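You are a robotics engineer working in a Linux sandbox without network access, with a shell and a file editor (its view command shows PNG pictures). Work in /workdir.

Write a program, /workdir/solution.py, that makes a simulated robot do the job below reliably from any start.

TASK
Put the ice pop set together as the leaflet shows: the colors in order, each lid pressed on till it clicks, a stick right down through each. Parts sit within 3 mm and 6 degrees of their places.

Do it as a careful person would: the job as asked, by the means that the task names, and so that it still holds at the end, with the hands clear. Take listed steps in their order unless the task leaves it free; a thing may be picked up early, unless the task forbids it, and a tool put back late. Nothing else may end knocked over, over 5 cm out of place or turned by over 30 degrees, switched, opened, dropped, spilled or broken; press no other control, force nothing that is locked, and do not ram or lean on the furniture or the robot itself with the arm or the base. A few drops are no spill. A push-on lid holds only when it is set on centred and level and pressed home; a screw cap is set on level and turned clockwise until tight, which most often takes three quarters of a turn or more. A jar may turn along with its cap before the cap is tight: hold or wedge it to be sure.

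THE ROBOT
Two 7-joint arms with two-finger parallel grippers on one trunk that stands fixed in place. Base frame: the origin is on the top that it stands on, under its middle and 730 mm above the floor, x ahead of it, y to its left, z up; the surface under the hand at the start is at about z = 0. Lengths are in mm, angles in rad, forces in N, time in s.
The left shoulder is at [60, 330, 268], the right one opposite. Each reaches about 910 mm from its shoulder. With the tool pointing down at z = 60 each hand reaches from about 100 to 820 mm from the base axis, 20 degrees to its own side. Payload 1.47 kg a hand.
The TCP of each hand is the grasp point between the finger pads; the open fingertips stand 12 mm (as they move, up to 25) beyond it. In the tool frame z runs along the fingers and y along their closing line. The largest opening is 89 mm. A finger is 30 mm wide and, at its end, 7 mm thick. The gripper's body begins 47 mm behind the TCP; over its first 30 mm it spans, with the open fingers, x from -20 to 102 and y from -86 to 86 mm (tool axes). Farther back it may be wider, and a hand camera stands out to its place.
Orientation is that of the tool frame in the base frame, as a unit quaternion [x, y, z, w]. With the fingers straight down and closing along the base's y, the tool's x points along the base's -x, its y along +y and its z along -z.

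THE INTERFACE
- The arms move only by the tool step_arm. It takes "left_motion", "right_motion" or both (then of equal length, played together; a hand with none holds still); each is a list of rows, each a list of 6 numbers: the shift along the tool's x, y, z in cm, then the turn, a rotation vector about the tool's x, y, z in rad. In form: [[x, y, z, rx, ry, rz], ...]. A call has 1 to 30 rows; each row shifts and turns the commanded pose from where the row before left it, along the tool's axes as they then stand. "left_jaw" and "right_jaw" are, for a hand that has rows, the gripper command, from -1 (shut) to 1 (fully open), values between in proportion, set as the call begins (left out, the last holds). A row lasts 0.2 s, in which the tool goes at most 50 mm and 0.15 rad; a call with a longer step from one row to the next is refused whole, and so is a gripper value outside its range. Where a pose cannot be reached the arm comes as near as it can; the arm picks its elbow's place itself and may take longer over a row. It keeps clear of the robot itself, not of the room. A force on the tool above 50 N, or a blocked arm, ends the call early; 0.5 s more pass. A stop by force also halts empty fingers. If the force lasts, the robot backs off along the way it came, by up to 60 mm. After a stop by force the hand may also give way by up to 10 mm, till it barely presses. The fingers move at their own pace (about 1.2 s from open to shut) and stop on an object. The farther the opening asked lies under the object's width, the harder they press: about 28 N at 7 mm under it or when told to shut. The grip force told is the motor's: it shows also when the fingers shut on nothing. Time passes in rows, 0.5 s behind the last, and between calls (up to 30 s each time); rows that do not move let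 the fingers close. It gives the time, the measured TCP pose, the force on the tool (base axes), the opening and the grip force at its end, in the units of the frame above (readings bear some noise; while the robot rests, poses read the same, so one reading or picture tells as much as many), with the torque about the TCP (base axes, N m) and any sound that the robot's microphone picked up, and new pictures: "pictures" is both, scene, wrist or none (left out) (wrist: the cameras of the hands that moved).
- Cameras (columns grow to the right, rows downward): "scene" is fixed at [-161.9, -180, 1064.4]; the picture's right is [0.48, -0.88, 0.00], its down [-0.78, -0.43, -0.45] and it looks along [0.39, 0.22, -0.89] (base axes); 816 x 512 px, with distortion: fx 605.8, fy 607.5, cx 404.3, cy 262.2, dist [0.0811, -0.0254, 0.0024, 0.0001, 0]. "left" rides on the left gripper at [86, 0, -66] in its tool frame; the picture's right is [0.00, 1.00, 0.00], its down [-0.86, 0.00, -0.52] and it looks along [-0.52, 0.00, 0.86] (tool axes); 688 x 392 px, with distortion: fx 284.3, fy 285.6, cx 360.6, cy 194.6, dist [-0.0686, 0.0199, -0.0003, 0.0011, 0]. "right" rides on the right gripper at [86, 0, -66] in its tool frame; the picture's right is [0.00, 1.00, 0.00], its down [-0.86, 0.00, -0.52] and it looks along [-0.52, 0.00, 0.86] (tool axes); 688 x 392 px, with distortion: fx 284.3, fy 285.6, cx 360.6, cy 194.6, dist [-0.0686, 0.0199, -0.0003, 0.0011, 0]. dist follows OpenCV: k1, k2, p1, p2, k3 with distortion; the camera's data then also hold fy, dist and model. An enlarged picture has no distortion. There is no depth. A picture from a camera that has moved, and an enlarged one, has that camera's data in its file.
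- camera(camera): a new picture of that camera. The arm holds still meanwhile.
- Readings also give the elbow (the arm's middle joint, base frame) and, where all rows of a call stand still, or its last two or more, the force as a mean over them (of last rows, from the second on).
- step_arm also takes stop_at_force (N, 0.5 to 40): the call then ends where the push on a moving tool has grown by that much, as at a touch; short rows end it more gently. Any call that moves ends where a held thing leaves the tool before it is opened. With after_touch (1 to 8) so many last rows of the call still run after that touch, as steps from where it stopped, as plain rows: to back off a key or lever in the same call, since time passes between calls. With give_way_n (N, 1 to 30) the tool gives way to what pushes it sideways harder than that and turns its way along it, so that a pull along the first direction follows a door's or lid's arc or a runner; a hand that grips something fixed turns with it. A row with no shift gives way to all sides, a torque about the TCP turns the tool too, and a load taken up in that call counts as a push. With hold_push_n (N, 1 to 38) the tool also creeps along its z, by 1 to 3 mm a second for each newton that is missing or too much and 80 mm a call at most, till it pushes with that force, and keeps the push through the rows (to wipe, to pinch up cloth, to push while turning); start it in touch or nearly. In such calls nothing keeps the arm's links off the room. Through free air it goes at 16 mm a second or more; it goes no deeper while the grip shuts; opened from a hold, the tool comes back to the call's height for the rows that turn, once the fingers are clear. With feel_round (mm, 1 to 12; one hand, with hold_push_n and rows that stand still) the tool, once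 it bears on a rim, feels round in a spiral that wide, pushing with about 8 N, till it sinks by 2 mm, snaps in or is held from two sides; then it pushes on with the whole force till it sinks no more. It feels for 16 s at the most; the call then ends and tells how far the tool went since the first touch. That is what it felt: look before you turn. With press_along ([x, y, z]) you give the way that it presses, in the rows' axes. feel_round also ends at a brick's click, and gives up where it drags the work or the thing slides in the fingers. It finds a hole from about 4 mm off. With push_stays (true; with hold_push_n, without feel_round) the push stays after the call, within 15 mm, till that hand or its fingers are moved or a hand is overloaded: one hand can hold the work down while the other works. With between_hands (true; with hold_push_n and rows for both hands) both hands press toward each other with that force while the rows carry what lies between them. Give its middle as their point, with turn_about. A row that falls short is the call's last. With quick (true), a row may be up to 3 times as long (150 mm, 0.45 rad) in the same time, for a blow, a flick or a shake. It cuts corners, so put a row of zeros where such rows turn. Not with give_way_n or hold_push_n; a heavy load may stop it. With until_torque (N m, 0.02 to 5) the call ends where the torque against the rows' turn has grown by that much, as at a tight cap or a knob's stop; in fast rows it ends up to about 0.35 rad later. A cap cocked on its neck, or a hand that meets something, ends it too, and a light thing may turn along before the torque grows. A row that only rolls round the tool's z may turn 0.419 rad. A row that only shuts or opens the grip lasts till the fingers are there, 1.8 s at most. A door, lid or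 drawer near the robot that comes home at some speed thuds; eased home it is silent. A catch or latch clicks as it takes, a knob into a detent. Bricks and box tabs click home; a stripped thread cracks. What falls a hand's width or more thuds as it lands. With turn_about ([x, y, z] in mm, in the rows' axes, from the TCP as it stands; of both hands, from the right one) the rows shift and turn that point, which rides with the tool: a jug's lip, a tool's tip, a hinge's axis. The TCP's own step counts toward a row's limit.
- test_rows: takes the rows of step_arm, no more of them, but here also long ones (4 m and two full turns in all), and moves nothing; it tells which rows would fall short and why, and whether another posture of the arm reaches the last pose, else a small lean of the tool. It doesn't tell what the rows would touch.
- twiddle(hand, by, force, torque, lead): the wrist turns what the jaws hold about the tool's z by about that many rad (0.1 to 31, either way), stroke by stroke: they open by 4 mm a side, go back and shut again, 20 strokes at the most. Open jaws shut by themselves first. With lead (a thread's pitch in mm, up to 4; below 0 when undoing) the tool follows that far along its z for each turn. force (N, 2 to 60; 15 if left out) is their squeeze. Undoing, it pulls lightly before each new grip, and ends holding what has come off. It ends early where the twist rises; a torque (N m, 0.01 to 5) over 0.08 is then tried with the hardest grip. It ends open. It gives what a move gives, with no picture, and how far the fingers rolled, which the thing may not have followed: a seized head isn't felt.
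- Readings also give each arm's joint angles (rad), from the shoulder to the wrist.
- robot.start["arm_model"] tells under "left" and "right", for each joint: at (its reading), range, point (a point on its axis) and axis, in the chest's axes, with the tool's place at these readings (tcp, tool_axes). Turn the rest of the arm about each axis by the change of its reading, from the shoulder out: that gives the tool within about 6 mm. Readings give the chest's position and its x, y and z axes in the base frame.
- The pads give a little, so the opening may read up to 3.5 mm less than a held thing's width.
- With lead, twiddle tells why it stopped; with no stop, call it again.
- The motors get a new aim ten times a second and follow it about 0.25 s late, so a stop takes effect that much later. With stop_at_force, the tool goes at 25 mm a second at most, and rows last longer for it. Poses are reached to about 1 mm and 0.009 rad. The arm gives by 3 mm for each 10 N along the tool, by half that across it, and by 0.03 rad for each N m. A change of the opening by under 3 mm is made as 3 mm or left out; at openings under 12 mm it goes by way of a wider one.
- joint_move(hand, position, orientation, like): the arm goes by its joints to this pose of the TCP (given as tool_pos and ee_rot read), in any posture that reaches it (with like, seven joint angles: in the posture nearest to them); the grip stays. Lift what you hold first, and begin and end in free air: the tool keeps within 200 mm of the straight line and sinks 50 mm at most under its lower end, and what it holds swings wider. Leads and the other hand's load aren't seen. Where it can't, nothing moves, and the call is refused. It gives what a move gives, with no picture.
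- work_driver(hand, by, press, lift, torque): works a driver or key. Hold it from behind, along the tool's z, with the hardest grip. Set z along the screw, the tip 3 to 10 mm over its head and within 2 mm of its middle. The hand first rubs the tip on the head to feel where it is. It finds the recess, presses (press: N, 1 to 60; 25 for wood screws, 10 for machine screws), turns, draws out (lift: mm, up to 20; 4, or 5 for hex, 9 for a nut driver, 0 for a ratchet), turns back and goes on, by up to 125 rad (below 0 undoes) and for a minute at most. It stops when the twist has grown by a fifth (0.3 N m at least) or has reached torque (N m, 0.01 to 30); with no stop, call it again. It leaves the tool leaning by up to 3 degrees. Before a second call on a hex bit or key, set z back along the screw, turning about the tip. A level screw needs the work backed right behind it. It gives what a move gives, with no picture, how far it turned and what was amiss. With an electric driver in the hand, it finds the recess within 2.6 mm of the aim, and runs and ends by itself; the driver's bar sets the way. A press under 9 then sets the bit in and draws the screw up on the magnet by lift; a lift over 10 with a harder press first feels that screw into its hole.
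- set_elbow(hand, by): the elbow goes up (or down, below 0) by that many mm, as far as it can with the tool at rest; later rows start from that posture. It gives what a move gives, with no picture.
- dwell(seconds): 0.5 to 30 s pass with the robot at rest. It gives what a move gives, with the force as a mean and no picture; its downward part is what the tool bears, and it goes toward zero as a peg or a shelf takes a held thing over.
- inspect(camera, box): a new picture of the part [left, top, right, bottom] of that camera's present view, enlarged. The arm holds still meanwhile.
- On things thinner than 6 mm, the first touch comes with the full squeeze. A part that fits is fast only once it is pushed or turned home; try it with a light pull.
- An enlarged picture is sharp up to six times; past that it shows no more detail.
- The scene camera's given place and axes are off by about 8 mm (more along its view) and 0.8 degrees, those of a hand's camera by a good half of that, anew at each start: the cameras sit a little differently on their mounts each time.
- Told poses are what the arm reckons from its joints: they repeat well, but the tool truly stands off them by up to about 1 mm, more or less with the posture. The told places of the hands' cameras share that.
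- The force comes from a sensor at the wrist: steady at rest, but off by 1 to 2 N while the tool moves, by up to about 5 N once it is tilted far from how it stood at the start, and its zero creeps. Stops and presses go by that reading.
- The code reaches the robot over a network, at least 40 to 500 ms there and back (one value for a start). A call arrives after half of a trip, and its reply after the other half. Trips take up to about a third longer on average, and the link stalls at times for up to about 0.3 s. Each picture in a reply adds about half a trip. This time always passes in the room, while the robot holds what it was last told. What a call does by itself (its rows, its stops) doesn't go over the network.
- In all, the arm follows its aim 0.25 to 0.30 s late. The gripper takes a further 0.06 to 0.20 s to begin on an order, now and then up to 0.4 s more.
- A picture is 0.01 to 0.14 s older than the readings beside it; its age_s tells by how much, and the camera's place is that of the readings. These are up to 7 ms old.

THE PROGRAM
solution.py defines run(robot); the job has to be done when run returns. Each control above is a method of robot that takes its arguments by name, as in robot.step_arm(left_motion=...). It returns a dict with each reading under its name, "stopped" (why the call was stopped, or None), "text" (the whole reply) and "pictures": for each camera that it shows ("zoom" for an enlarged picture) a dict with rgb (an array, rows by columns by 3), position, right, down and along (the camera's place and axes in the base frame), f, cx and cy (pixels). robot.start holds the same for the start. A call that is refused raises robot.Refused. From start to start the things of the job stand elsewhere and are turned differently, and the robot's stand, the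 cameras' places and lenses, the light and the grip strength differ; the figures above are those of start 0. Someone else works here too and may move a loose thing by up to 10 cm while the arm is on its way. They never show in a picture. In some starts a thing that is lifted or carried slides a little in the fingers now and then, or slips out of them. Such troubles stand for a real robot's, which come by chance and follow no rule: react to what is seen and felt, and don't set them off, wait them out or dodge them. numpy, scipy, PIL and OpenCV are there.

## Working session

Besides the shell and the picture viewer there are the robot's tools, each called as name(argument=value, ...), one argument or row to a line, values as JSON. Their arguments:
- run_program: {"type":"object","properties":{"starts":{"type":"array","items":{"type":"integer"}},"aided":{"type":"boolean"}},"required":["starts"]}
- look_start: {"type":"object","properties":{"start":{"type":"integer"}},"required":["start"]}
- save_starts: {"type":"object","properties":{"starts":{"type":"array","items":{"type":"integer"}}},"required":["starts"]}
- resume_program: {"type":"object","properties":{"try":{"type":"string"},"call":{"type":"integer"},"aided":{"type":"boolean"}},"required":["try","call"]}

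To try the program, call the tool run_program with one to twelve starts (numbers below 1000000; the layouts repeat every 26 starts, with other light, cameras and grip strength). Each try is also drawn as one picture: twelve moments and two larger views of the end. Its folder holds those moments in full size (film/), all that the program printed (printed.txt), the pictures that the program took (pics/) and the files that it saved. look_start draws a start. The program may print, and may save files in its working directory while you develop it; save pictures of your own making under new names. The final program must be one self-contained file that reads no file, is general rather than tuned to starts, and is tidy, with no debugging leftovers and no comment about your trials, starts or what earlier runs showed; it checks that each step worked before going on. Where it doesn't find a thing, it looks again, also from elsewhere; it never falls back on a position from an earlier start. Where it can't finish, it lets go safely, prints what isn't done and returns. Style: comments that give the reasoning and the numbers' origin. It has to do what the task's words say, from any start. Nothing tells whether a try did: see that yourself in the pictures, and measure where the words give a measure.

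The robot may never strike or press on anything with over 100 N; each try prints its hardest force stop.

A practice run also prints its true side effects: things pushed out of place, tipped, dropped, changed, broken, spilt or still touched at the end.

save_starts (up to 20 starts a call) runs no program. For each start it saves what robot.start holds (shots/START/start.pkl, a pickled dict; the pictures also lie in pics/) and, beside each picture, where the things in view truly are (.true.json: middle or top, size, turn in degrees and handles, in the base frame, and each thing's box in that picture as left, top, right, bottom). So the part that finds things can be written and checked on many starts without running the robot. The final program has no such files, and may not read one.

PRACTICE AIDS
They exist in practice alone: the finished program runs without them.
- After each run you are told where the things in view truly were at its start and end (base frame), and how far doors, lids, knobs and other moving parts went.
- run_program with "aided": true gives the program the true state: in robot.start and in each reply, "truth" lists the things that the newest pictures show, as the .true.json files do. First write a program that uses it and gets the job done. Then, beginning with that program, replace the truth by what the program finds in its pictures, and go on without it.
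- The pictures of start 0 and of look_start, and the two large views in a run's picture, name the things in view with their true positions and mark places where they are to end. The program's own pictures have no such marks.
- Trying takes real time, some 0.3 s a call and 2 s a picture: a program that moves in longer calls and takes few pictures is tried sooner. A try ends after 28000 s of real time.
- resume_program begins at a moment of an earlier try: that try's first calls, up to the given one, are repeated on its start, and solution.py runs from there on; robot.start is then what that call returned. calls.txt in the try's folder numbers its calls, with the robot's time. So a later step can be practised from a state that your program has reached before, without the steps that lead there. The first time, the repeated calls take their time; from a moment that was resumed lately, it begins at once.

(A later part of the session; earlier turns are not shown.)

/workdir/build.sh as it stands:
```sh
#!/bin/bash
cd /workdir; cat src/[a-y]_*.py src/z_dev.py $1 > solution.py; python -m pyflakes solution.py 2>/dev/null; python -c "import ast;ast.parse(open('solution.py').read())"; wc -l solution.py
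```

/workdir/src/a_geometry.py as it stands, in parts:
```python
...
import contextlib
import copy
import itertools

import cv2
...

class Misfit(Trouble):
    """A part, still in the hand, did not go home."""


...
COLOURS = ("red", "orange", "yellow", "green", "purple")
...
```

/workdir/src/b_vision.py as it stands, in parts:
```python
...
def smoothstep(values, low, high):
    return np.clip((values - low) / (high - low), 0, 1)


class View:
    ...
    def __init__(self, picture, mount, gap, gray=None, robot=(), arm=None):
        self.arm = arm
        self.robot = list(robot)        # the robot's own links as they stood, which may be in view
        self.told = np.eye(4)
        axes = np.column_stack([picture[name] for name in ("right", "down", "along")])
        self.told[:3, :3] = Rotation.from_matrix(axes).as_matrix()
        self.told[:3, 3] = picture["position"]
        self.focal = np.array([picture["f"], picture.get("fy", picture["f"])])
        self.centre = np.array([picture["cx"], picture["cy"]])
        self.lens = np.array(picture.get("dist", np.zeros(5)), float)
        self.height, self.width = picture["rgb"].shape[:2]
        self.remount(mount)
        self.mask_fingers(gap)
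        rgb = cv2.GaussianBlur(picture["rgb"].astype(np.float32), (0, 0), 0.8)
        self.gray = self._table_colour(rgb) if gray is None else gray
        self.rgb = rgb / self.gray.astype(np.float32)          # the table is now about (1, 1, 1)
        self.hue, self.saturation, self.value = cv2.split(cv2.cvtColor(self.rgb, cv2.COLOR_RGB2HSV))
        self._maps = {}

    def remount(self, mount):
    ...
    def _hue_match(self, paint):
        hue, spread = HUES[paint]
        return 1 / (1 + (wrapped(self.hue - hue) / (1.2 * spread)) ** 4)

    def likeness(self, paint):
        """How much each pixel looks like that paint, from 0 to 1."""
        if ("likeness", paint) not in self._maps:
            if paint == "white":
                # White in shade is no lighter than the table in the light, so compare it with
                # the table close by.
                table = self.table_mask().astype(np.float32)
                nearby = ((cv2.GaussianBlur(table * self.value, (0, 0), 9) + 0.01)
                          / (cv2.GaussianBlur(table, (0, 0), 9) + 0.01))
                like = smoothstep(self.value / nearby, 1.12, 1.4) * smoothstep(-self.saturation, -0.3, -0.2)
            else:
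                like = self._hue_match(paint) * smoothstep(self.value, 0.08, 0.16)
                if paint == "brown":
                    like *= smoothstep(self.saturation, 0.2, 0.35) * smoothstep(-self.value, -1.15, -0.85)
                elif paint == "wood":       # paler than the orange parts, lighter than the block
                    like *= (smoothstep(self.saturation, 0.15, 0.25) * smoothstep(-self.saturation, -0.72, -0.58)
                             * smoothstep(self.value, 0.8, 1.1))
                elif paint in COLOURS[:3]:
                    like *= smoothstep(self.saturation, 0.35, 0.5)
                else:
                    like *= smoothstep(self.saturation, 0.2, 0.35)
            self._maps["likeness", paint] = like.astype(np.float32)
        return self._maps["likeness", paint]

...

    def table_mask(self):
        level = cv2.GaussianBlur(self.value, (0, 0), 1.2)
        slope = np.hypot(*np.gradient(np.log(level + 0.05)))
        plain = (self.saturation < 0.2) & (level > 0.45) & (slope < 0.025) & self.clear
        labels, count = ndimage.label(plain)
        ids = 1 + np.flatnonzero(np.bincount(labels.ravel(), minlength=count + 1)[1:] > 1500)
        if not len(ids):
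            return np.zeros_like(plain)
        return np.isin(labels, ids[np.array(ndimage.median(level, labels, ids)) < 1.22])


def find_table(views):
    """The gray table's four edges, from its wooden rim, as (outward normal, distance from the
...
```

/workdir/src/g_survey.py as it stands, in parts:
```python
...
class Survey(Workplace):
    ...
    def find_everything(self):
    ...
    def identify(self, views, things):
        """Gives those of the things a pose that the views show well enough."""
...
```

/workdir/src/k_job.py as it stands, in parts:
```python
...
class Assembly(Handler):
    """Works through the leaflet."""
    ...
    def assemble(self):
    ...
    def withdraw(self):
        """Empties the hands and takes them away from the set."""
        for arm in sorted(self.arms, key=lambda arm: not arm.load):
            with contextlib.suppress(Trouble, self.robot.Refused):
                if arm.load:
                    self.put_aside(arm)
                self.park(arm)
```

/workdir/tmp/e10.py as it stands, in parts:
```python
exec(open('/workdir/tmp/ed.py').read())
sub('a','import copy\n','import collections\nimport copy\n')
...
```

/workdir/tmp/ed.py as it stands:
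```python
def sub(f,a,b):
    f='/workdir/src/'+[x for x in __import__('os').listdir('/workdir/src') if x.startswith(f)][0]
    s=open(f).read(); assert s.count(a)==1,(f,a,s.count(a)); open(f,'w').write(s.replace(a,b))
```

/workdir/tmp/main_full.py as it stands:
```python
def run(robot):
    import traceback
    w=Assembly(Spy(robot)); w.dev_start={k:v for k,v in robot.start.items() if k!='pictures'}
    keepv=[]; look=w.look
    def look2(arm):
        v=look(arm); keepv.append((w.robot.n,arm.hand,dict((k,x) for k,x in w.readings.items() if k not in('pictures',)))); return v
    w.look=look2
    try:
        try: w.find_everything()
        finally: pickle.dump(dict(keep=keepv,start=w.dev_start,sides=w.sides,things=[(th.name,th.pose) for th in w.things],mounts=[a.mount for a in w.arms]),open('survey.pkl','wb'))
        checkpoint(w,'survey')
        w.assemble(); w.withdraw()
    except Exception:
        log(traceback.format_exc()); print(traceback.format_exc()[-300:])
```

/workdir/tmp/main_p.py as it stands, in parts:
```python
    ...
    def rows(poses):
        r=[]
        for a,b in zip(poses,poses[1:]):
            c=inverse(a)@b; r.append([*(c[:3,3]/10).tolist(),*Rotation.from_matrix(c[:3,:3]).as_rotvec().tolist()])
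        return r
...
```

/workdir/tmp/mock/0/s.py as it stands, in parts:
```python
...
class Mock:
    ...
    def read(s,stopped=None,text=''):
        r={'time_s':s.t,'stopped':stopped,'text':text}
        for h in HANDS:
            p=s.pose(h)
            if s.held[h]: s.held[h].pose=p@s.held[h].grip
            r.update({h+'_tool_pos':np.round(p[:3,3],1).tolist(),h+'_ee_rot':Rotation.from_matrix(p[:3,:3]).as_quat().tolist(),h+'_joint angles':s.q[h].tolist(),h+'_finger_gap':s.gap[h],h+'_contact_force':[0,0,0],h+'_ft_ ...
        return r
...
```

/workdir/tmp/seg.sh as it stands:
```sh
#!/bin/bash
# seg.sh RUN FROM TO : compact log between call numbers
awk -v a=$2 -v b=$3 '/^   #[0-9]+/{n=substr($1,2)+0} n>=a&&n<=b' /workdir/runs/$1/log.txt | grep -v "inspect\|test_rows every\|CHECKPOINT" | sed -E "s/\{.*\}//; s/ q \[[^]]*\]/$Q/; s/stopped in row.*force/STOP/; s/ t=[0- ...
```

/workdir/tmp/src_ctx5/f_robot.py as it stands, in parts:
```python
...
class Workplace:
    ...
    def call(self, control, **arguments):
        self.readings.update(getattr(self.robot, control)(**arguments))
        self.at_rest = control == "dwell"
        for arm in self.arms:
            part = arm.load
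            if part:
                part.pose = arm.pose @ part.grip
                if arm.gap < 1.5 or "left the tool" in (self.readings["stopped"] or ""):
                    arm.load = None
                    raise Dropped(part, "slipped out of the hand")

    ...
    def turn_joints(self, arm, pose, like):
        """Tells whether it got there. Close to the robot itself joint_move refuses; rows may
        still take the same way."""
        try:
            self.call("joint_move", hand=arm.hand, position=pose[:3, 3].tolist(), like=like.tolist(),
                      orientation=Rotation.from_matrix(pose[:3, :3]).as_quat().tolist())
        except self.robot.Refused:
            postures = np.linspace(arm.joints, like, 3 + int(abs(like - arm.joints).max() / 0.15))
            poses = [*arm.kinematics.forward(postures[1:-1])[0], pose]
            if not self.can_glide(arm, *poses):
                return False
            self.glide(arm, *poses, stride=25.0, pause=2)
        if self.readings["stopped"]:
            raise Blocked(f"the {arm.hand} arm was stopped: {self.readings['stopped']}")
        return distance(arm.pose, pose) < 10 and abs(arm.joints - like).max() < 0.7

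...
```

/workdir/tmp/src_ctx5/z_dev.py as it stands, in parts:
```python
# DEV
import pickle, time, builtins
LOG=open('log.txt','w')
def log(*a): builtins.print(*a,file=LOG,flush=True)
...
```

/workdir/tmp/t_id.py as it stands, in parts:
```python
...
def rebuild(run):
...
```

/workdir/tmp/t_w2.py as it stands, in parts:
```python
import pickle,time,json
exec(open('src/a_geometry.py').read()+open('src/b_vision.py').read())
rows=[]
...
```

```bash
cd /workdir; python tmp/sm.py 028; W=170 tmp/seg.sh 028_start4 717 850 | grep -v "^#[0-9]* joint\|camera" | head -90
```

```text
028_start4:  i> [#721 stick DROP] i>30 [#768 stick DROP] i>30 i<
  SEEN left [0.18, 2.68] [-1.81, 1.31] [-1.58, 0.56] [-0.12, 1.43] [-2.16, 1.43] [4.0, 3.91, 3.78, 3.84, 3.53]
  NUDGE red lid left [-2.63, 0.51, 0.0] left [0.21, -0.07, 0.1] force [0.9, 0.3, -0.1]
  NUDGE orange lid left [-1.52, -1.64, -0.0] left [-0.11, 0.02, -0.1] force [1.3, 0.5, -0.3]
  NUDGE purple lid left [-1.69, -1.97, -0.0] left [-0.01, -0.14, 0.1] force [1.5, 1.2, 2.5]
  SEEN left [0.54, -0.54] [0.62, 0.47] [-0.77, 0.39] [0.64, 1.39] [-0.03, 2.67] [4.0, 3.61, 3.94, 3.99, 3.88]
  NUDGE purple lid left [-2.65, 0.29, 0.0] left [-0.03, -0.15, 0.3] force [1.2, 0.6, 0.4]
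  SEEN left [0.73, -0.77] [0.82, 0.06] [-0.68, -0.21] [0.74, 0.59] [-0.55, -1.05] [4.0, 3.56, 4.0, 3.91, 3.79]
   t 1443.5 cpu 30

#717 step_ r [531.4 -83.6 139.3] F [-0.5 0.4 -0.4] gap 22.1
#718 step_ r [531.6 -83.5 139.6] F [-0.4 0.5 -0.4] gap 6
#719 step_ r [531.8 -83.8 239.7] F [-0.4 0.2 -0.7] gap 6
measure stick share 1.00 pose [532 -84.4 105.2 50.5 -0.1 -0.2] change [-0.1 0 -0.1 0 -0.1 -0.1] <3>
vantage green lid [0 0 0] 0.85 35.16
TROUBLE the stick slipped out of the hand
#722 step_ r [300.5 103.6 284.4] F [-0.4 0.2 -0.7] gap 9.9
#723 step_ r [300.5 103.6 284.4] F [-0.5 0.2 -0.6] gap 9.9
#738 step_ l [244 145.9 374.9] F [0.7 0.2 0] gap 9.9
propped 0.63 [464.4 84.2 3 160.8 90 0]
identify stick 0.72 0.99 [457.2 83.7 17.2 161.2 88.4 0]
propped 0.71 [463.3 82.5 3 162 90 0]
identify stick 0.82 0.94 [463.4 83.2 4.9 161.8 83.3 0]
PLAN stick right tilt 30 width 6 cost 18.69  [442.7 90 34.3 161.8 -36.7 -180] [278.2 87.9 133.9 -142.9 60 180]
#753 step_ r [21.8 -546.5 539.6] F [-0.2 0.4 -0.5] gap 22.1
vantage stick [0 0 0] 0.85 26.17
measure stick share 0.95 pose [337.5 125.2 20.6 162.1 83.3 180] change [1.3 0.6 0 0.4 0 0] <4>
#764 step_ r [444.5 90.4 57.4] F [0.1 0.8 -0.6] gap 22.1
measure stick share 0.95 pose [338.8 124.8 20.6 162.2 83.3 180] change [1.4 0 0 0.1 0 0] <5>
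#766 step_ r [445.5 91.3 32.3] F [0.7 0.7 -0.1] gap 22.1
#767 step_ r [445.6 91.4 32.5] F [0.2 0.7 -0.5] gap 5.5
#768 step_ r [446.3 91.4 97.5] F [0.1 0.4 -0.3] gap 0  stopped in row 5 (right hand): the held thing left the tool; the commanded
TROUBLE the stick slipped out of the hand
#769 step_ r [446.1 91.5 97.2] F [0.1 0.5 -0.4] gap 9.9
#770 step_ r [446 91.7 138.8] F [0.1 0.4 -0.6] gap 9.9
propped 0.56 [465.6 86.9 3 162 90 0]
identify stick 0.75 0.97 [461.5 87.9 10.2 162.8 85 0]
propped 0.54 [464.4 87.3 3 163.2 90 0]
identify stick 0.83 0.96 [463.5 86.9 5.2 162.7 84.3 0]
PLAN stick right tilt 30 width 6 cost 16.89  [442.3 93.5 34.2 162.7 -35.7 180] [278.2 87.9 133.9 -142.9 60 180]
#808 step_ r [21.6 -545.8 539.8] F [-0.4 0.3 -0.2] gap 22.1
vantage stick [0 0 0] 0.85 26.15
measure stick share 0.96 pose [334.8 127.5 18.6 163.1 84.3 180] change [-0.7 0.5 0 0.4 0 0] <6>
#819 step_ r [441.5 95.2 56.3] F [-0.2 0.2 -0.2] gap 22.1
measure stick share 0.95 pose [334.4 127.8 18.6 163 84.3 180] change [-0.5 0.1 0 -0.1 0 0] <7>
#821 step_ r [442.1 95 31.6] F [-0.2 0.2 -0.2] gap 22.1
#822 step_ r [442.3 94.9 32.6] F [-0.1 0.2 1.2] gap 6
#823 step_ r [441.7 95.2 132.3] F [-0.2 0.3 -0.5] gap 6
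measure stick share 0.99 pose [333.9 127.6 114.3 172.3 86.2 -171.1] change [-0.6 0.2 0 0 -1.9 0.6] <8>
vantage green lid [70 70 0] 0.66 40.00
measure green lid share 0.77 pose [302 107.7 91.1 37.1 0 0] change [4.2 1.4 0.1 0 0 0] <9>
#832 step_ r [281.8 92 243.9] F [-0.4 0.1 0.2] gap 6
measure stick share 0.93 pose [305.2 108.1 133.3 35.9 -1.4 -0.6] change [-0.5 -0.4 -0.1 0 -1.4 0.8] <10>
#834 step_ r [281.5 92 231] F [-0.6 0 0.1] gap 6
#835 step_ r [282 92.1 135.6] F [-1.1 -0.6 1.4] gap 6  STOP on the tool changed by as much as
#836 step_ r [281.9 92.3 135.6] F [-1.1 -0.5 0] gap 6  STOP on the tool changed by as much as
touch stick off [0.44 08 0.31]
#837 step_ r [282.1 92.4 135.7] F [-0.3 -0.1 -0.1] gap 16.1
#838 step_ r [281.1 92 220.2] F [-0.5 -0.2 -0.2] gap 16.1
measure stick share 0.95 pose [308.6 106.7 24.3 35.8 0 -2.5] change [4.5 1.6 0.1 0 0 -2.5] <11>
placed stick off seat [4.6 -4.8 0 -1.3 0 -2.5] in tray [46.4 6.9 24 132.8 0 -2.5]
PLAN stick left tilt 0 width 6 cost 0.02  [555.2 -57.6 139.7 -39.5 0 -180] [293 54.6 158.7 -51.8 0 180]
#840 step_ l [21.4 547.1 540] F [1 0 -0.5] gap 22.1
vantage stick [0 0 0] 0.50 37.53
measure stick share 0.98 pose [556 -56.7 5 50.5 0 -0.3] change [1 0.7 0 0 0 -0.3] <12>
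```

View /workdir/runs/028_start4/film.png

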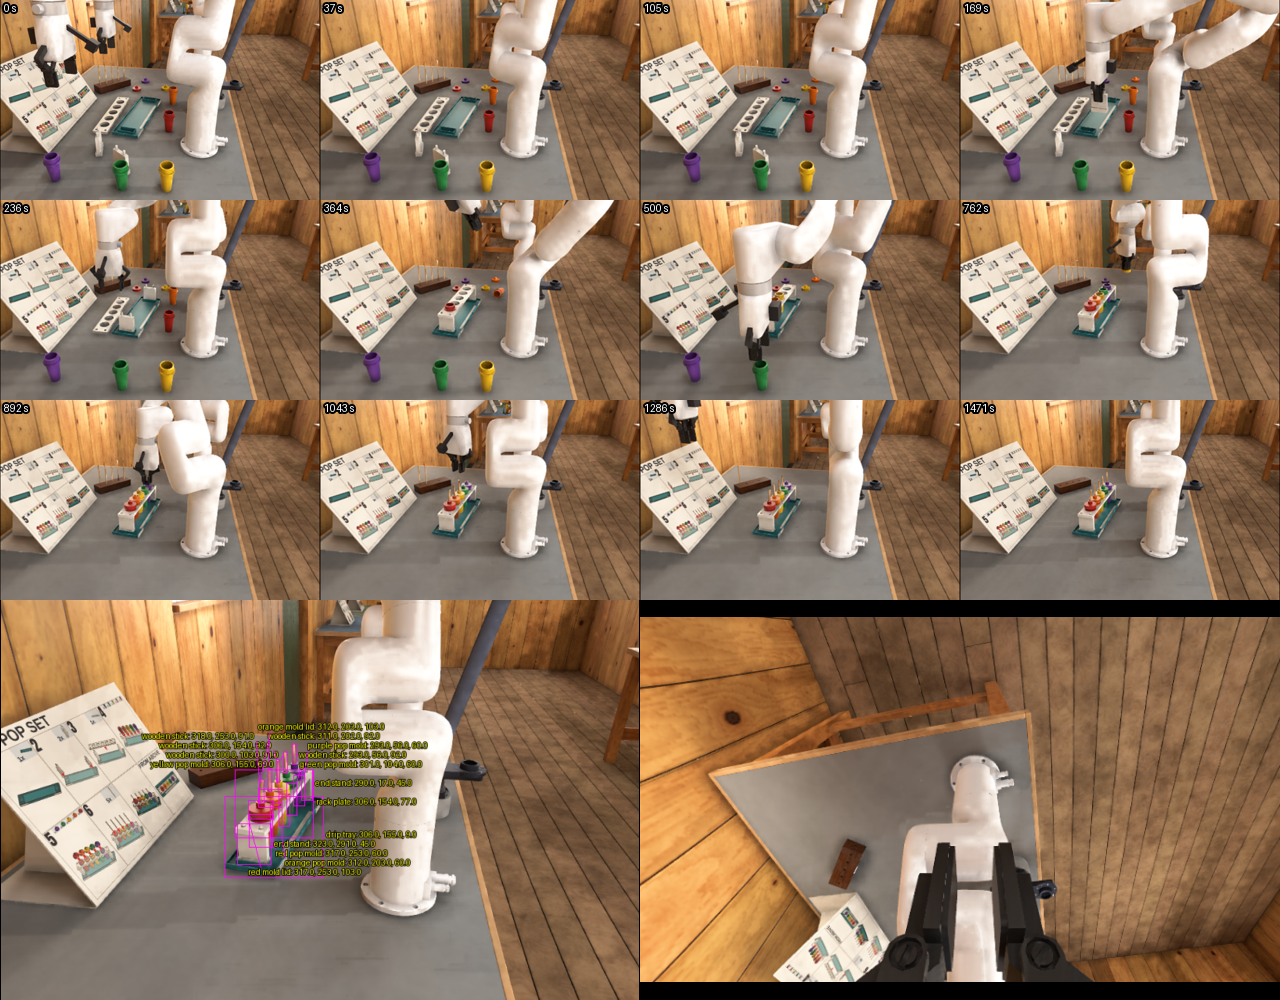

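```bash
cd /workdir && python - <<'E'
exec(open('tmp/ed.py').read())
sub('a','''class Misfit(Trouble):''','''class Refusal(Blocked):
    """The robot would not take a call; nothing has moved."""


class Misfit(Trouble):''')
sub('f','''        self.readings.update(getattr(self.robot, control)(**arguments))
''','''        try:
            self.readings.update(getattr(self.robot, control)(**arguments))
        except self.robot.Refused as refusal:
            raise Refusal(f"{control} was refused: {refusal}") from refusal
''')
sub('f','''        except self.robot.Refused:
            postures''','''        except Refusal:
            postures''')
sub('k','contextlib.suppress(Trouble, self.robot.Refused)','contextlib.suppress(Trouble)')
s=open('src/z_dev.py').read()
s=s.replace("import pickle, time, builtins","import pickle, time, builtins, warnings\nwarnings.filterwarnings('ignore',message='Gimbal')")
open('src/z_dev.py','w').write(s)
E
cat > tmp/main_final.py <<'E'


def run(robot):
    job = Assembly(robot)
    try:
        job.find_everything()
        job.assemble()
    except Trouble as trouble:
        print(f"Not finished: {trouble}.")
        parts = [*job.stands, job.plate, *job.molds, *job.lids, *job.sticks]
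        print("Not in place:", ", ".join(part.name for part in parts if not part.seated) or "none")
    finally:
        job.withdraw()
E
./build.sh tmp/main_full.py
```

```text
2284 solution.py
```

run_program(
  starts=[6,7,8,9,10,11],
)

```text
start 6: the simulator could not run this start; take another

start 7: the program ran to its end; ended at 1241 s after 767 calls; force stops 0; side effects: none; picture: runs/029_start7/film.png
truly, at the start (base frame, mm): drip tray middle [309.0, -21.0, 9.0], turned -89.0 degrees; end stand middle [544.0, 290.0, 41.0], turned -174.0 degrees; end stand middle [268.0, 192.0, 41.0], turned -111.0 degrees; rack plate middle [431.0, -92.0, 5.0], turned -80.0 degrees; red pop mold middle [354.0, 229.0, 40.0], turned 15.0 degrees; wooden stick middle [431.0, -307.0, 73.0], turned -107.0 degrees; orange pop mold middle [185.0, 39.0, 40.0], turned -98.0 degrees; wooden stick middle [420.0, -341.0, 73.0], turned -107.0 degrees; wooden stick middle [410.0, -376.0, 73.0], turned -107.0 degrees; green pop mold middle [413.0, 136.0, 40.0], turned -170.0 degrees; wooden stick middle [399.0, -410.0, 73.0], turned -107.0 degrees; purple pop mold middle [191.0, 225.0, 40.0], turned -60.0 degrees; wooden stick middle [388.0, -444.0, 73.0], turned -107.0 degrees; red mold lid middle [294.0, -285.0, 12.0], turned -94.0 degrees; orange mold lid middle [185.0, -521.0, 12.0], turned 165.0 degrees; yellow mold lid middle [218.0, -351.0, 12.0], turned 19.0 degrees
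truly, at the end (base frame, mm): drip tray middle [310.0, -22.0, 9.0], turned -89.0 degrees; end stand middle [309.0, 117.0, 45.0], turned 91.0 degrees; end stand middle [311.0, -160.0, 45.0], turned -90.0 degrees; rack plate middle [310.0, -22.0, 77.0], turned -90.0 degrees; red pop mold middle [310.0, 79.0, 60.0], turned -12.0 degrees; wooden stick middle [311.0, -122.0, 92.0], turned -60.0 degrees; orange pop mold middle [310.0, 29.0, 60.0], turned -67.0 degrees; wooden stick middle [309.0, -72.0, 91.0], turned -55.0 degrees; yellow pop mold middle [309.0, -22.0, 60.0], turned -35.0 degrees; wooden stick middle [309.0, -22.0, 92.0], turned -75.0 degrees; green pop mold middle [309.0, -73.0, 60.0], turned -160.0 degrees; wooden stick middle [310.0, 28.0, 92.0], turned -75.0 degrees; purple pop mold middle [312.0, -122.0, 60.0], turned -123.0 degrees; wooden stick middle [310.0, 79.0, 92.0], turned -75.0 degrees; red mold lid middle [310.0, 79.0, 103.0], turned -101.0 degrees; orange mold lid middle [310.0, 29.0, 103.0], turned -32.0 degrees

start 8: the simulator could not run this start; take another

start 9: the program ran to its end; ended at 1269 s after 798 calls; force stops 0; side effects: none; picture: runs/029_start9/film.png
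truly, at the start (base frame, mm): drip tray middle [310.0, 60.0, 9.0], turned -90.0 degrees; end stand middle [322.0, 286.0, 41.0], turned 121.0 degrees; end stand middle [135.0, 241.0, 41.0], turned -82.0 degrees; rack plate middle [466.0, 76.0, 5.0], turned -83.0 degrees; red pop mold middle [216.0, 483.0, 40.0], turned 17.0 degrees; wooden stick middle [475.0, -174.0, 73.0], turned -117.0 degrees; orange pop mold middle [346.0, 535.0, 40.0], turned -66.0 degrees; wooden stick middle [459.0, -206.0, 73.0], turned -117.0 degrees; yellow pop mold middle [231.0, 347.0, 40.0], turned 59.0 degrees; wooden stick middle [442.0, -238.0, 73.0], turned -117.0 degrees; green pop mold middle [427.0, 327.0, 40.0], turned -165.0 degrees; wooden stick middle [426.0, -270.0, 73.0], turned -117.0 degrees; purple pop mold middle [513.0, 346.0, 40.0], turned 76.0 degrees; wooden stick middle [409.0, -302.0, 73.0], turned -117.0 degrees; red mold lid middle [308.0, -193.0, 12.0], turned -92.0 degrees; orange mold lid middle [199.0, -201.0, 12.0], turned -53.0 degrees
truly, at the end (base frame, mm): drip tray middle [310.0, 60.0, 9.0], turned -90.0 degrees; end stand middle [310.0, 198.0, 45.0], turned 90.0 degrees; end stand middle [309.0, -78.0, 45.0], turned -90.0 degrees; rack plate middle [309.0, 60.0, 77.0], turned -90.0 degrees; red pop mold middle [308.0, 160.0, 60.0], turned -111.0 degrees; wooden stick middle [310.0, -39.0, 92.0], turned -85.0 degrees; orange pop mold middle [310.0, 110.0, 60.0], turned -159.0 degrees; wooden stick middle [308.0, 9.0, 92.0], turned -105.0 degrees; yellow pop mold middle [309.0, 60.0, 60.0], turned -30.0 degrees; wooden stick middle [308.0, 59.0, 92.0], turned -121.0 degrees; green pop mold middle [309.0, 10.0, 60.0], turned 134.0 degrees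; wooden stick middle [310.0, 110.0, 92.0], turned -118.0 degrees; purple pop mold middle [310.0, -39.0, 60.0], turned 17.0 degrees; wooden stick middle [308.0, 160.0, 92.0], turned -116.0 degrees; red mold lid middle [308.0, 160.0, 103.0], turned -73.0 degrees; orange mold lid middle [310.0, 110.0, 103.0], turned 51.0 degrees

start 10: the simulator could not run this start; take another

start 11: the program ran to its end; ended at 246 s after 90 calls; force stops 0; side effects: none; picture: runs/029_start11/film.png
truly, at the start (base frame, mm): drip tray middle [238.0, -47.0, 9.0], turned 99.0 degrees; end stand middle [407.0, 264.0, 41.0], turned -60.0 degrees; end stand middle [72.0, 244.0, 41.0], turned 60.0 degrees; rack plate middle [453.0, 35.0, 5.0], turned 90.0 degrees; red pop mold middle [248.0, 224.0, 40.0], turned -77.0 degrees; wooden stick middle [423.0, -306.0, 73.0], turned -97.0 degrees; orange pop mold middle [310.0, 325.0, 40.0], turned -53.0 degrees; wooden stick middle [419.0, -342.0, 73.0], turned -97.0 degrees; yellow pop mold middle [86.0, 92.0, 40.0], turned 169.0 degrees; wooden stick middle [414.0, -377.0, 73.0], turned -97.0 degrees; green pop mold middle [178.0, 354.0, 40.0], turned 112.0 degrees; wooden stick middle [410.0, -413.0, 73.0], turned -97.0 degrees; purple pop mold middle [333.0, 189.0, 40.0], turned 17.0 degrees; wooden stick middle [405.0, -449.0, 73.0], turned -97.0 degrees; red mold lid middle [427.0, -243.0, 12.0], turned -89.0 degrees; orange mold lid middle [329.0, -503.0, 12.0], turned -2.0 degrees
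truly, at the end (base frame, mm): drip tray middle [238.0, -47.0, 9.0], turned 99.0 degrees; end stand middle [260.0, -183.0, 45.0], turned -81.0 degrees; end stand middle [72.0, 244.0, 41.0], turned 60.0 degrees; rack plate middle [453.0, 35.0, 5.0], turned 90.0 degrees; red pop mold middle [248.0, 224.0, 40.0], turned -77.0 degrees; wooden stick middle [423.0, -306.0, 73.0], turned -97.0 degrees; orange pop mold middle [310.0, 325.0, 40.0], turned -53.0 degrees; wooden stick middle [419.0, -342.0, 73.0], turned -97.0 degrees; yellow pop mold middle [86.0, 92.0, 40.0], turned 169.0 degrees; wooden stick middle [414.0, -377.0, 73.0], turned -97.0 degrees; green pop mold middle [178.0, 354.0, 40.0], turned 112.0 degrees; wooden stick middle [410.0, -413.0, 73.0], turned -97.0 degrees; purple pop mold middle [333.0, 189.0, 40.0], turned 17.0 degrees; wooden stick middle [405.0, -449.0, 73.0], turned -97.0 degrees; red mold lid middle [427.0, -243.0, 12.0], turned -89.0 degrees; orange mold lid middle [329.0, -503.0, 12.0], turned -2.0 degrees
n next_move
    return self.make_room([part for part, _ in to_do])
           ~~~~~~~~~~~~~~^^^^^^^^^^^^^^^^^^^^^^^^^^^^^
  File "solution.py", line 1736, in make_room
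    raise Blocked(f"no hand can take the {parts[0].name} to its place")
<run_path>.Blocked: no hand can take the stand to its place
```

```bash
cd /workdir; ls runs | tail -8; python tmp/sm.py 029; ls runs/029_start6 runs/029_start8 2>&1 | head -30; free -m; df -h /workdir | tail -1
```

```text
027_start6
028_start4
029_start10
029_start11
029_start6
029_start7
029_start8
029_start9
029_start10: 
029_start11:  cal:plate 4 0.99 cal:plate 4 0.99 survey#63 a<
  END #90 <run_path>.Blocked: no hand can take the stand to its place
   t 245.6 cpu 257
029_start6: 
029_start7:  cal:plate 4 1.00 cal:plate 4 1.00 survey#65 a< a> rP< [#133 rack plate missing] rP< rM< oM< yM> gM> pM<-30 rL< oL> [#398 orange lid misfit] yL<-30~ yL< gL<-15~ gL< pL> i> i> i> i> i>
  SEEN right [-0.49, 1.55] [-0.79, 1.04] [0.53, -0.0] [1.26, -0.81] [0.03, 1.19] [4.0, 4.0, 4.0, 3.78, 3.89]
   t 1211.4 cpu 308
029_start8: 
029_start9:  cal:plate 4 0.94 cal:plate 4 0.97 survey#65 a> a<-30 rP< rM<-15 oM< yM<-30 gM< pM< rL< oL< yL>-30~ yL< gL< pL< i> i> i> i> i>
  SEEN right [0.29, 1.53] [0.46, 2.03] [0.73, 1.49] [0.89, 1.69] [1.41, 1.87] [4.0, 3.95, 4.0, 3.96, 3.0]
  NUDGE orange lid right [-2.03, 0.46, -0.0] left [0.48, -0.64, 0.1] force [0.2, -0.2, 1.6]
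  NUDGE green lid right [-1.69, 0.89, 0.0] left [-0.23, 0.49, -0.1] force [1.4, -0.1, -0.9]
  NUDGE purple lid right [-1.87, 1.41, 0.0] left [-0.2, -0.09, -0.5] force [3.1, -0.5, 0.6]
  SEEN right [-0.16, -1.32] [-0.39, -1.64] [0.58, -0.89] [0.54, -1.27] [-0.14, -2.18] [3.0, 3.88, 3.93, 4.0, 4.0]
  NUDGE purple lid right [2.18, -0.14, 0.0] left [0.04, -0.15, -0.1] force [0.5, -0.1, -0.6]
  SEEN right [-0.08, -1.3] [-0.52, -1.64] [0.54, -0.86] [0.49, -1.26] [-0.5, 0.07] [3.0, 3.93, 4.0, 4.0, 3.0]
  NUDGE orange lid right [1.64, -0.52, 0.0] left [-0.31, 0.18, -0.1] force [-0.4, 0.1, 1.9]
  SEEN right [-0.15, -1.17] [-0.03, 0.92] [0.44, -0.7] [0.45, -1.09] [-0.4, 0.25] [3.0, 3.86, 4.0, 4.0, 3.96]
  low: id stand 0.47/0.59
   t 1235.2 cpu 303
runs/029_start6:
log.txt
pics
printed.txt
solution.py

runs/029_start8:
log.txt
pics
printed.txt
solution.py
               total        used        free      shared  buff/cache   available
Mem:            3984         355        3581          13         271        3629
Swap:              0           0           0
/dev/vda        252G  2.4G   79G   3% /
```

```bash
cd /workdir && for s in 6 8 10; do echo == $s; wc -l runs/029_start$s/log.txt; cat runs/029_start$s/printed.txt | tail -5; ls -la --time-style=full-iso runs/029_start$s runs/029_start$s/pics | head -16; done; ls -la --time-style=full-iso runs/029_start7 | head -8;  ls -la --time-style=full-iso runs/029_start9/log.txt runs/029_start9/solution.py runs/029_start11/log.txt runs/029_start11/solution.py
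```

```text
== 6
46 runs/029_start6/log.txt
runs/029_start6:
total 140
drwxr-xr-x  4 agent agent   4096 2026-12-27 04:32:30.373726488 +0000 .
drwxr-xr-x 43 agent agent   4096 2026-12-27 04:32:32.817796596 +0000 ..
drwxr-xr-x  2 agent agent   4096 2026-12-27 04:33:13.637728313 +0000 .link
-rw-r--r--  1 agent agent   3925 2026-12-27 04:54:32.553782255 +0000 log.txt
drwxr-xr-x  2 agent agent   4096 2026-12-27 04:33:13.630464957 +0000 pics
-rw-r--r--  1 agent agent      0 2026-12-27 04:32:29.863065522 +0000 printed.txt
-rw-r--r--  1 agent agent 120202 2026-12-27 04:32:29.521103228 +0000 solution.py

runs/029_start6/pics:
total 4532
drwxr-xr-x 2 agent agent   4096 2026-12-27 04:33:13.630464957 +0000 .
drwxr-xr-x 4 agent agent   4096 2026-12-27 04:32:30.373726488 +0000 ..
-rw-r--r-- 1 agent agent    268 1970-01-01 00:00:00.000000000 +0000 000_left.json
-rw-r--r-- 1 agent agent 348757 1970-01-01 00:00:00.000000000 +0000 000_left.png
== 8
40 runs/029_start8/log.txt
runs/029_start8:
total 140
drwxr-xr-x  4 agent agent   4096 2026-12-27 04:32:18.941726006 +0000 .
drwxr-xr-x 43 agent agent   4096 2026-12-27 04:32:32.817796596 +0000 ..
drwxr-xr-x  2 agent agent   4096 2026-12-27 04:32:52.921727439 +0000 .link
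-rw-r--r--  1 agent agent   3176 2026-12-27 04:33:50.121729852 +0000 log.txt
drwxr-xr-x  2 agent agent   4096 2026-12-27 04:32:52.916405931 +0000 pics
-rw-r--r--  1 agent agent      0 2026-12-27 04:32:18.601210097 +0000 printed.txt
-rw-r--r--  1 agent agent 120202 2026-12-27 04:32:18.148900184 +0000 solution.py

runs/029_start8/pics:
total 5176
drwxr-xr-x 2 agent agent   4096 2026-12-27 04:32:52.916405931 +0000 .
drwxr-xr-x 4 agent agent   4096 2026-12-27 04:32:18.941726006 +0000 ..
-rw-r--r-- 1 agent agent    268 1970-01-01 00:00:00.000000000 +0000 000_left.json
-rw-r--r-- 1 agent agent 338488 1970-01-01 00:00:00.000000000 +0000 000_left.png
== 10
42 runs/029_start10/log.txt
runs/029_start10:
total 140
drwxr-xr-x  4 agent agent   4096 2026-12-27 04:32:33.713726629 +0000 .
drwxr-xr-x 43 agent agent   4096 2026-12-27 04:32:32.817796596 +0000 ..
drwxr-xr-x  2 agent agent   4096 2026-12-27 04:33:19.201728548 +0000 .link
-rw-r--r--  1 agent agent   3394 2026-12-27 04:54:32.349782247 +0000 log.txt
drwxr-xr-x  2 agent agent   4096 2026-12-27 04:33:19.184759590 +0000 pics
-rw-r--r--  1 agent agent      0 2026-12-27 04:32:33.155820988 +0000 printed.txt
-rw-r--r--  1 agent agent 120202 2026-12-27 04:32:32.820878178 +0000 solution.py

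runs/029_start10/pics:
total 5392
drwxr-xr-x 2 agent agent   4096 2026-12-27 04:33:19.184759590 +0000 .
drwxr-xr-x 4 agent agent   4096 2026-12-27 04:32:33.713726629 +0000 ..
-rw-r--r-- 1 agent agent    272 1970-01-01 00:00:00.000000000 +0000 000_left.json
-rw-r--r-- 1 agent agent 399870 1970-01-01 00:00:00.000000000 +0000 000_left.png
total 2252
drwxr-xr-x  6 agent agent    4096 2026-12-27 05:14:35.461832992 +0000 .
drwxr-xr-x 43 agent agent    4096 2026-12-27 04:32:32.817796596 +0000 ..
-rw-r--r--  1 agent agent   16168 1970-01-01 00:00:00.000000000 +0000 calls.txt
drwxr-xr-x  2 agent agent    4096 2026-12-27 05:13:48.253831001 +0000 cases
-rw-r--r--  1 agent agent    9835 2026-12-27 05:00:22.484266464 +0000 cp_065.pkl
-rw-r--r--  1 agent agent   10383 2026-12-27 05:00:52.240578287 +0000 cp_091.pkl
-rw-r--r--  1 agent agent   10874 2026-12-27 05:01:25.533375010 +0000 cp_121.pkl
-rw-r--r-- 1 agent agent  10876 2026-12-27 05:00:39.573797736 +0000 runs/029_start11/log.txt
-rw-r--r-- 1 agent agent 120202 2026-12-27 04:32:16.232001223 +0000 runs/029_start11/solution.py
-rw-r--r-- 1 agent agent 108578 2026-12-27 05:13:57.901831408 +0000 runs/029_start9/log.txt
-rw-r--r-- 1 agent agent 120202 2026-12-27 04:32:18.919035525 +0000 runs/029_start9/solution.py
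```

```bash
cd /workdir && W=190 tmp/seg.sh 029_start7 118 150 | head -50;  W=190 tmp/seg.sh 029_start7 372 410 | head -70
```

```text
#118 step_ r [309.9 -159.9 72.4] F [-0.8 0.5 1.4] gap 11.9  STOP on the tool changed by as much as
touch stand off [-0.37 0.61 0.4]
#119 step_ r [309.9 -159.9 72.3] F [-0.2 0.1 0.2] gap 22
#120 step_ r [309.2 -161.3 146.6] F [-0.4 -0.2 0.1] gap 22
measure stand share 0.94 pose [310.2 -159.2 4.1 90.3 0 0] change [0 -0.1 0.1 0.2 0 0] <12>
placed stand off seat [-0.5 -0.3 0 -179.9 0 0] in tray [137.5 -0.3 4 -179.9 0 0]
PLAN rack plate left tilt 0 width 56 cost 0.30  [430.6 -93.1 23.1 -80.7 0 180] [308.7 -21.7 95.1 -89.4 0 180]
#122 step_ l [98.6 546.7 540.2] F [0.4 -0.2 -0.2] gap 72.1
vantage rack plate [0 0 0] 0.85 28.73
#123 joint r [385.6 -389.7 282.6] F [-0.4 0.4 0.1] gap 22
#124 joint r [233.5 -578.2 421.5] F [-0.2 0.4 0.2] gap 22
#125 joint r [21.7 -546.5 539.9] F [-0.4 0.2 0.3] gap 22
#126 joint l [497.3 445.2 379] F [0.6 -0.4 -0.3] gap 72.1
#127 joint l [431.8 -92.1 132.4] F [0.2 -0.4 -0.2] gap 72.1
measure rack plate share 0.99 pose [429.3 -91.9 -0.5 99.4 0 0] change [1.4 1.1 -0.5 0.1 0 0] <13>
#130 joint l [429.6 -91.9 130.9] F [0.5 -0.4 -0.5] gap 72.1
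#132 step_ l [429.2 -91.9 37.9] F [0.3 -0.2 -0.3] gap 72.1
measure rack plate share 0.09 pose [425.6 -90.5 0 99.3 0 0] change [2 3.5 0 -0.2 0 0] <14>
TROUBLE the rack plate is not where it was
#134 step_ l [429.2 -91.8 37.9] F [0.3 -0.2 -0.4] gap 72.1
#135 step_ l [429.2 -92.2 128.2] F [0.5 -0.1 -0.5] gap 72.1
#136 joint r [4.9 -645.4 560] F [0.1 0.1 0.3] gap 22
#137 joint l [259.7 -15.9 374.9] F [0.1 0.2 -0.1] gap 72.1
#138 step_ l [260.5 -16.3 374.6] F [0 0.4 -0.3] gap 10.1
#140 camera left
#141 joint l [407.7 303.3 433.3] F [0.3 0 -0.5] gap 9.4
#142 joint l [248.8 548.7 489.1] F [0.4 -0.1 -0.7] gap 9.4
#143 joint l [21.6 546.8 539.8] F [0.7 -0.3 -0.6] gap 9.4
#144 joint r [275.3 -613.1 498.3] F [-0.1 0.5 0.1] gap 22
#145 joint r [440.5 -358.9 436.3] F [-0.1 0.3 0] gap 22
#146 joint r [342.9 -47.2 375.4] F [-0.1 0.2 0] gap 22
#147 step_ r [342.9 -47.1 375.4] F [-0.1 0.2 0] gap 10.1
#149 camera right
#150 joint r [285.3 -200.1 375] F [0 0.5 -0.2] gap 10.1


#372 step_ r [209.8 -590.2 400.3] F [-0.5 -0.3 0] gap 32.5
vantage orange lid [0 0 0] 0.85 25.47
#373 joint l [422.1 350.3 303.3] F [0.3 -0.6 -0.6] gap 26.2
#374 joint l [256.8 577.3 432.3] F [0.4 -0.3 -0.4] gap 26.2
#375 joint l [22.1 546.3 540.5] F [0.9 -0.3 -0.5] gap 26.2
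#376 joint r [183.9 -519.7 135.3] F [-0.6 -0.2 0.2] gap 32.5
measure orange lid share 1.00 pose [185.2 -520.3 0.1 0 0 0] change [0.9 -0.3 0.1 0 0 0] <65>
#379 joint r [185.2 -520 135.8] F [-0.6 -0.1 0.2] gap 32.5
#381 step_ r [184.5 -520.5 54.3] F [0 0.2 0] gap 32.5
#382 step_ r [185.8 -521 54.4] F [-0.1 0.2 -0.3] gap 32.5
measure orange lid share 1.00 pose [185.4 -519.8 0.1 0 0 0] change [0.2 0.5 0.1 0 0 0] <66>
#384 step_ r [185.4 -519.8 37.9] F [-0.1 0.2 -0.1] gap 32.5
#385 step_ r [185.4 -519.9 38.1] F [-0.1 0.1 0.2] gap 16.1
#386 step_ r [185.2 -518.9 138.1] F [-0.4 -0.1 0] gap 16.1
measure orange lid share 0.87 pose [185.7 -518.9 100.1 0 0.1 0.2] change [0.4 -0.4 -0.1 0 -0.3 0] <67>
vantage orange mold [-50 0 0] 0.78 18.34
#388 joint r [365.4 -345.9 169.1] F [-0.2 -0.3 -0.2] gap 16.1
#389 joint r [308.8 -24 172.5] F [-0.5 -0.4 -0.1] gap 16.1
measure orange mold share 0.96 pose [309.8 26.4 20.1 30.3 0 0] change [1.1 -0.8 0.1 0 0 0] <68>
#392 joint r [310.6 25.6 172.9] F [-0.7 -0.1 0.1] gap 16.1
#394 step_ r [309.9 26 156.1] F [-0.5 0 0] gap 15.7
measure orange lid share 0.89 pose [309.3 26.4 118.3 150.4 0 -0.1] change [0 -0.3 -0.2 0 0 0] <69>
#396 step_ r [310.6 25.5 142.8] F [-0.6 0.1 0] gap 15.7
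#397 step_ r [310.9 26.4 135.5] F [-0.7 0.1 -0.3] gap 15.7  STOP on the tool changed by as much as
#398 step_ r [311.2 26.4 135.1] F [-0.5 -0.3 0] gap 15.7  STOP on the tool changed by as much as
touch orange lid off [0.77 0.37 6.34]
TROUBLE in place the orange lid does not go into its place
#399 step_ r [310.9 25.9 173] F [-0.4 -0.1 -0.1] gap 15.7
vantage orange mold [-50 0 0] 0.78 18.59
#400 joint r [309 -23.9 172.8] F [-0.3 0.1 0] gap 15.7
measure orange mold share 0.96 pose [310 26.2 20.1 30.3 0 0] change [0 -0.3 0.1 0 0 0] <70>
#403 joint r [311.3 25.5 173.6] F [-0.8 -0.1 0.3] gap 15.7
#405 step_ r [310.2 25.2 155.3] F [-0.4 -0.1 -0.1] gap 15.7
#406 step_ r [310.3 26.3 155.4] F [-0.6 -0.1 0] gap 15.7
measure orange lid share 0.92 pose [309.5 26.6 117.8 150.4 0.3 0.4] change [0.1 -0.2 -0.2 0 -0.5 0.1] <71>
#408 step_ r [310.9 25.6 142.9] F [-0.6 -0.3 -0.2] gap 15.7
#409 step_ r [311.1 26 135.1] F [-0.4 -0.1 0] gap 15.7  STOP on the tool changed by as much as
#410 step_ r [311.2 25.2 130.1] F [-0.8 -0.1 0.6] gap 15.7  STOP on the tool changed by as much as
```

```bash
cd /workdir && for s in 6 8 10; do tail -3 runs/029_start$s/log.txt | cut -c1-120; done; grep CHECKPOINT runs/029_start7/log.txt | head -3; grep CHECKPOINT runs/027_start5/log.txt | head -2; dmesg 2>/dev/null | tail -5; /usr/bin/time -v python tmp/t_id.py runs/027_start3 2>&1 | grep -i "maximum res\|elapsed" ; python - <<'E'
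import resource,subprocess
subprocess.run('python tmp/t_id.py runs/027_start3 >/dev/null',shell=True)
print(resource.getrusage(resource.RUSAGE_CHILDREN).ru_maxrss/1e3,'MB')
E
```

```text
identify orange lid 0.75 0.40 [319.2, -539.6, -0.0, 0.0, 0.0, 0.0]
identify yellow lid 0.82 0.56 [401.2, -503.7, -0.0, -0.0, 0.0, 0.0]
identify green lid 0.86 0.66 [417.0, -291.5, -0.0, -0.0, 0.0, 0.0]
identify orange lid 0.62 0.39 [141.6, -448.1, 0.0, -0.0, 0.0, -0.0]
identify yellow lid 0.62 0.36 [255.0, -482.0, 0.0, 0.0, 0.0, -0.0]
identify green lid 0.57 0.24 [123.8, -254.6, 0.0, -0.0, 0.0, 0.0]
identify yellow lid 0.60 0.25 [307.5, -455.5, 0.0, -0.0, -0.0, 0.0]
identify green lid 0.66 0.33 [220.7, -413.3, 0.0, -0.0, -0.0, 0.0]
identify purple lid 0.67 0.28 [127.5, -435.5, 0.0, -0.0, -0.0, -0.0]
CHECKPOINT 65 survey t 149.0 cpu 271
CHECKPOINT 91 stand t 203.9 cpu 273
CHECKPOINT 121 stand t 252.4 cpu 275
CHECKPOINT 66 survey t 134.1 cpu 45
CHECKPOINT 100 stand t 204.3 cpu 47
829.836 MB
```

```bash
cd /workdir && python - <<'E'
exec(open('tmp/ed.py').read())
s=open('src/b_vision.py').read()
a=s.index('    def likeness(self, paint):'); b=s.index('    def table_mask(self):')
s=s[:a]+'''    @functools.lru_cache(maxsize=32)
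    def likeness(self, paint):
        """How much each pixel looks like that paint, from 0 to 1."""
        if paint == "white":
            # White in shade is no lighter than the table in the light, so compare it with the
            # table close by.
            table = self.table_mask().astype(np.float32)
            nearby = ((cv2.GaussianBlur(table * self.value, (0, 0), 9) + 0.01)
                      / (cv2.GaussianBlur(table, (0, 0), 9) + 0.01))
            like = smoothstep(self.value / nearby, 1.12, 1.4) * smoothstep(-self.saturation, -0.3, -0.2)
        else:
            like = self._hue_match(paint) * smoothstep(self.value, 0.08, 0.16)
            if paint == "brown":
                like *= smoothstep(self.saturation, 0.2, 0.35) * smoothstep(-self.value, -1.15, -0.85)
            elif paint == "wood":       # paler than the orange parts, lighter than the block
                like *= (smoothstep(self.saturation, 0.15, 0.25) * smoothstep(-self.saturation, -0.72, -0.58)
                         * smoothstep(self.value, 0.8, 1.1))
            elif paint in COLOURS[:3]:
                like *= smoothstep(self.saturation, 0.35, 0.5)
            else:
                like *= smoothstep(self.saturation, 0.2, 0.35)
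        return like.astype(np.float32)

    @functools.lru_cache(maxsize=8)
    def slopes(self, paint, blur, coarse):
        """The height of steps in that paint, along the columns and along the rows. The likeness
        ignores shading, which suits a coarse search; the plain amount puts edges where they are."""
        if paint == "light":
            amount = self.value
        elif paint == "any":
            red, green, blue = cv2.split(self.rgb)
            level = (red + green + blue) / 3 + 0.2
            amount = cv2.merge([0.8 * np.log(level), (red - blue) / level, (green - (red + blue) / 2) / level])
        elif paint == "white":
            amount = self.rgb.min(2)
        elif coarse:
            amount = self.likeness(paint)
        else:
            amount = self._hue_match(paint) * self.saturation * self.value
        amount = cv2.GaussianBlur(amount.astype(np.float32), (0, 0), blur)
        return np.dstack(np.gradient(amount, axis=(1, 0))) * np.float32(2.5 * np.hypot(blur, 1))

'''+s[b:]
s=s.replace("        self._maps = {}\n","")
open('src/b_vision.py','w').write(s)
sub('a','import copy\n','import copy\nimport functools\n')
E
python - <<'E'
import resource,subprocess
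subprocess.run('cd /workdir; python tmp/t_id.py runs/027_start3 | tail -4',shell=True)
print(resource.getrusage(resource.RUSAGE_CHILDREN).ru_maxrss/1e3,'MB')
E
cat > tmp/prof.py <<'E'
import cProfile,pstats,sys
__name__='x'
exec(open('tmp/t_id.py').read())
w,views,S=rebuild('runs/027_start3'); w.sides=find_table(views)
def note(*a): pass
cProfile.run('w.identify(views,w.things)','/tmp/p')
pstats.Stats('/tmp/p').sort_stats('cumtime').print_stats(22)
E
python tmp/prof.py | tail -28 | cut -c1-120
```

```text
identify purple lid 0.87 0.72 [564.4, -412.4, 0.0, -0.0, -0.0, 0.0]
identify stand 0.86 0.66 [308.7, 112.2, 0.0, 59.5, 0.0, -0.0]
identify stand 0.43 0.64 [-115.2, 162.8, 0.0, 52.7, 0.0, 0.0]
26.647397994995117
302.86 MB
   Ordered by: cumulative time
   List reduced from 261 to 22 due to restriction <22>

   ncalls  tottime  percall  cumtime  percall filename:lineno(function)
        1    0.000    0.000   32.359   32.359 {built-in method builtins.exec}
        1    0.000    0.000   32.359   32.359 <string>:1(<module>)
        1    0.001    0.001   32.359   32.359 <string>:1456(identify)
9981/3626    0.010    0.000   15.674    0.004 {built-in method builtins.max}
       16    0.001    0.000   15.672    0.979 <string>:773(on_the_table)
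     4033    2.015    0.000   15.112    0.004 <string>:738(overlap)
       16    0.001    0.000   14.672    0.917 <string>:795(best)
       51    0.036    0.001   13.696    0.269 <string>:804(polish)
     3077    0.006    0.000   13.173    0.004 <string>:818(<genexpr>)
       16    0.021    0.001   12.259    0.766 <string>:664(fit)
   166065    6.590    0.000    9.165    0.000 <string>:400(project)
      749    0.509    0.001    8.915    0.012 <string>:603(steps)
   124220    1.070    0.000    8.402    0.000 <string>:438(_in_front)
      410    6.971    0.017    7.950    0.019 <string>:455(_hue_match)
      799    0.140    0.000    7.877    0.010 <string>:482(slopes)
    35720    0.611    0.000    7.584    0.000 <string>:426(draw)
      428    0.040    0.000    7.303    0.017 <string>:615(match)
       16    0.120    0.008    4.422    0.276 <string>:720(__init__)
    33496    0.379    0.000    4.229    0.000 <string>:445(window)
      140    0.020    0.000    3.275    0.023 <string>:459(likeness)
   287302    2.913    0.000    2.913    0.000 {method 'reduce' of 'numpy.ufunc' objects}
      107    0.124    0.001    2.156    0.020 <string>:646(snap)
```

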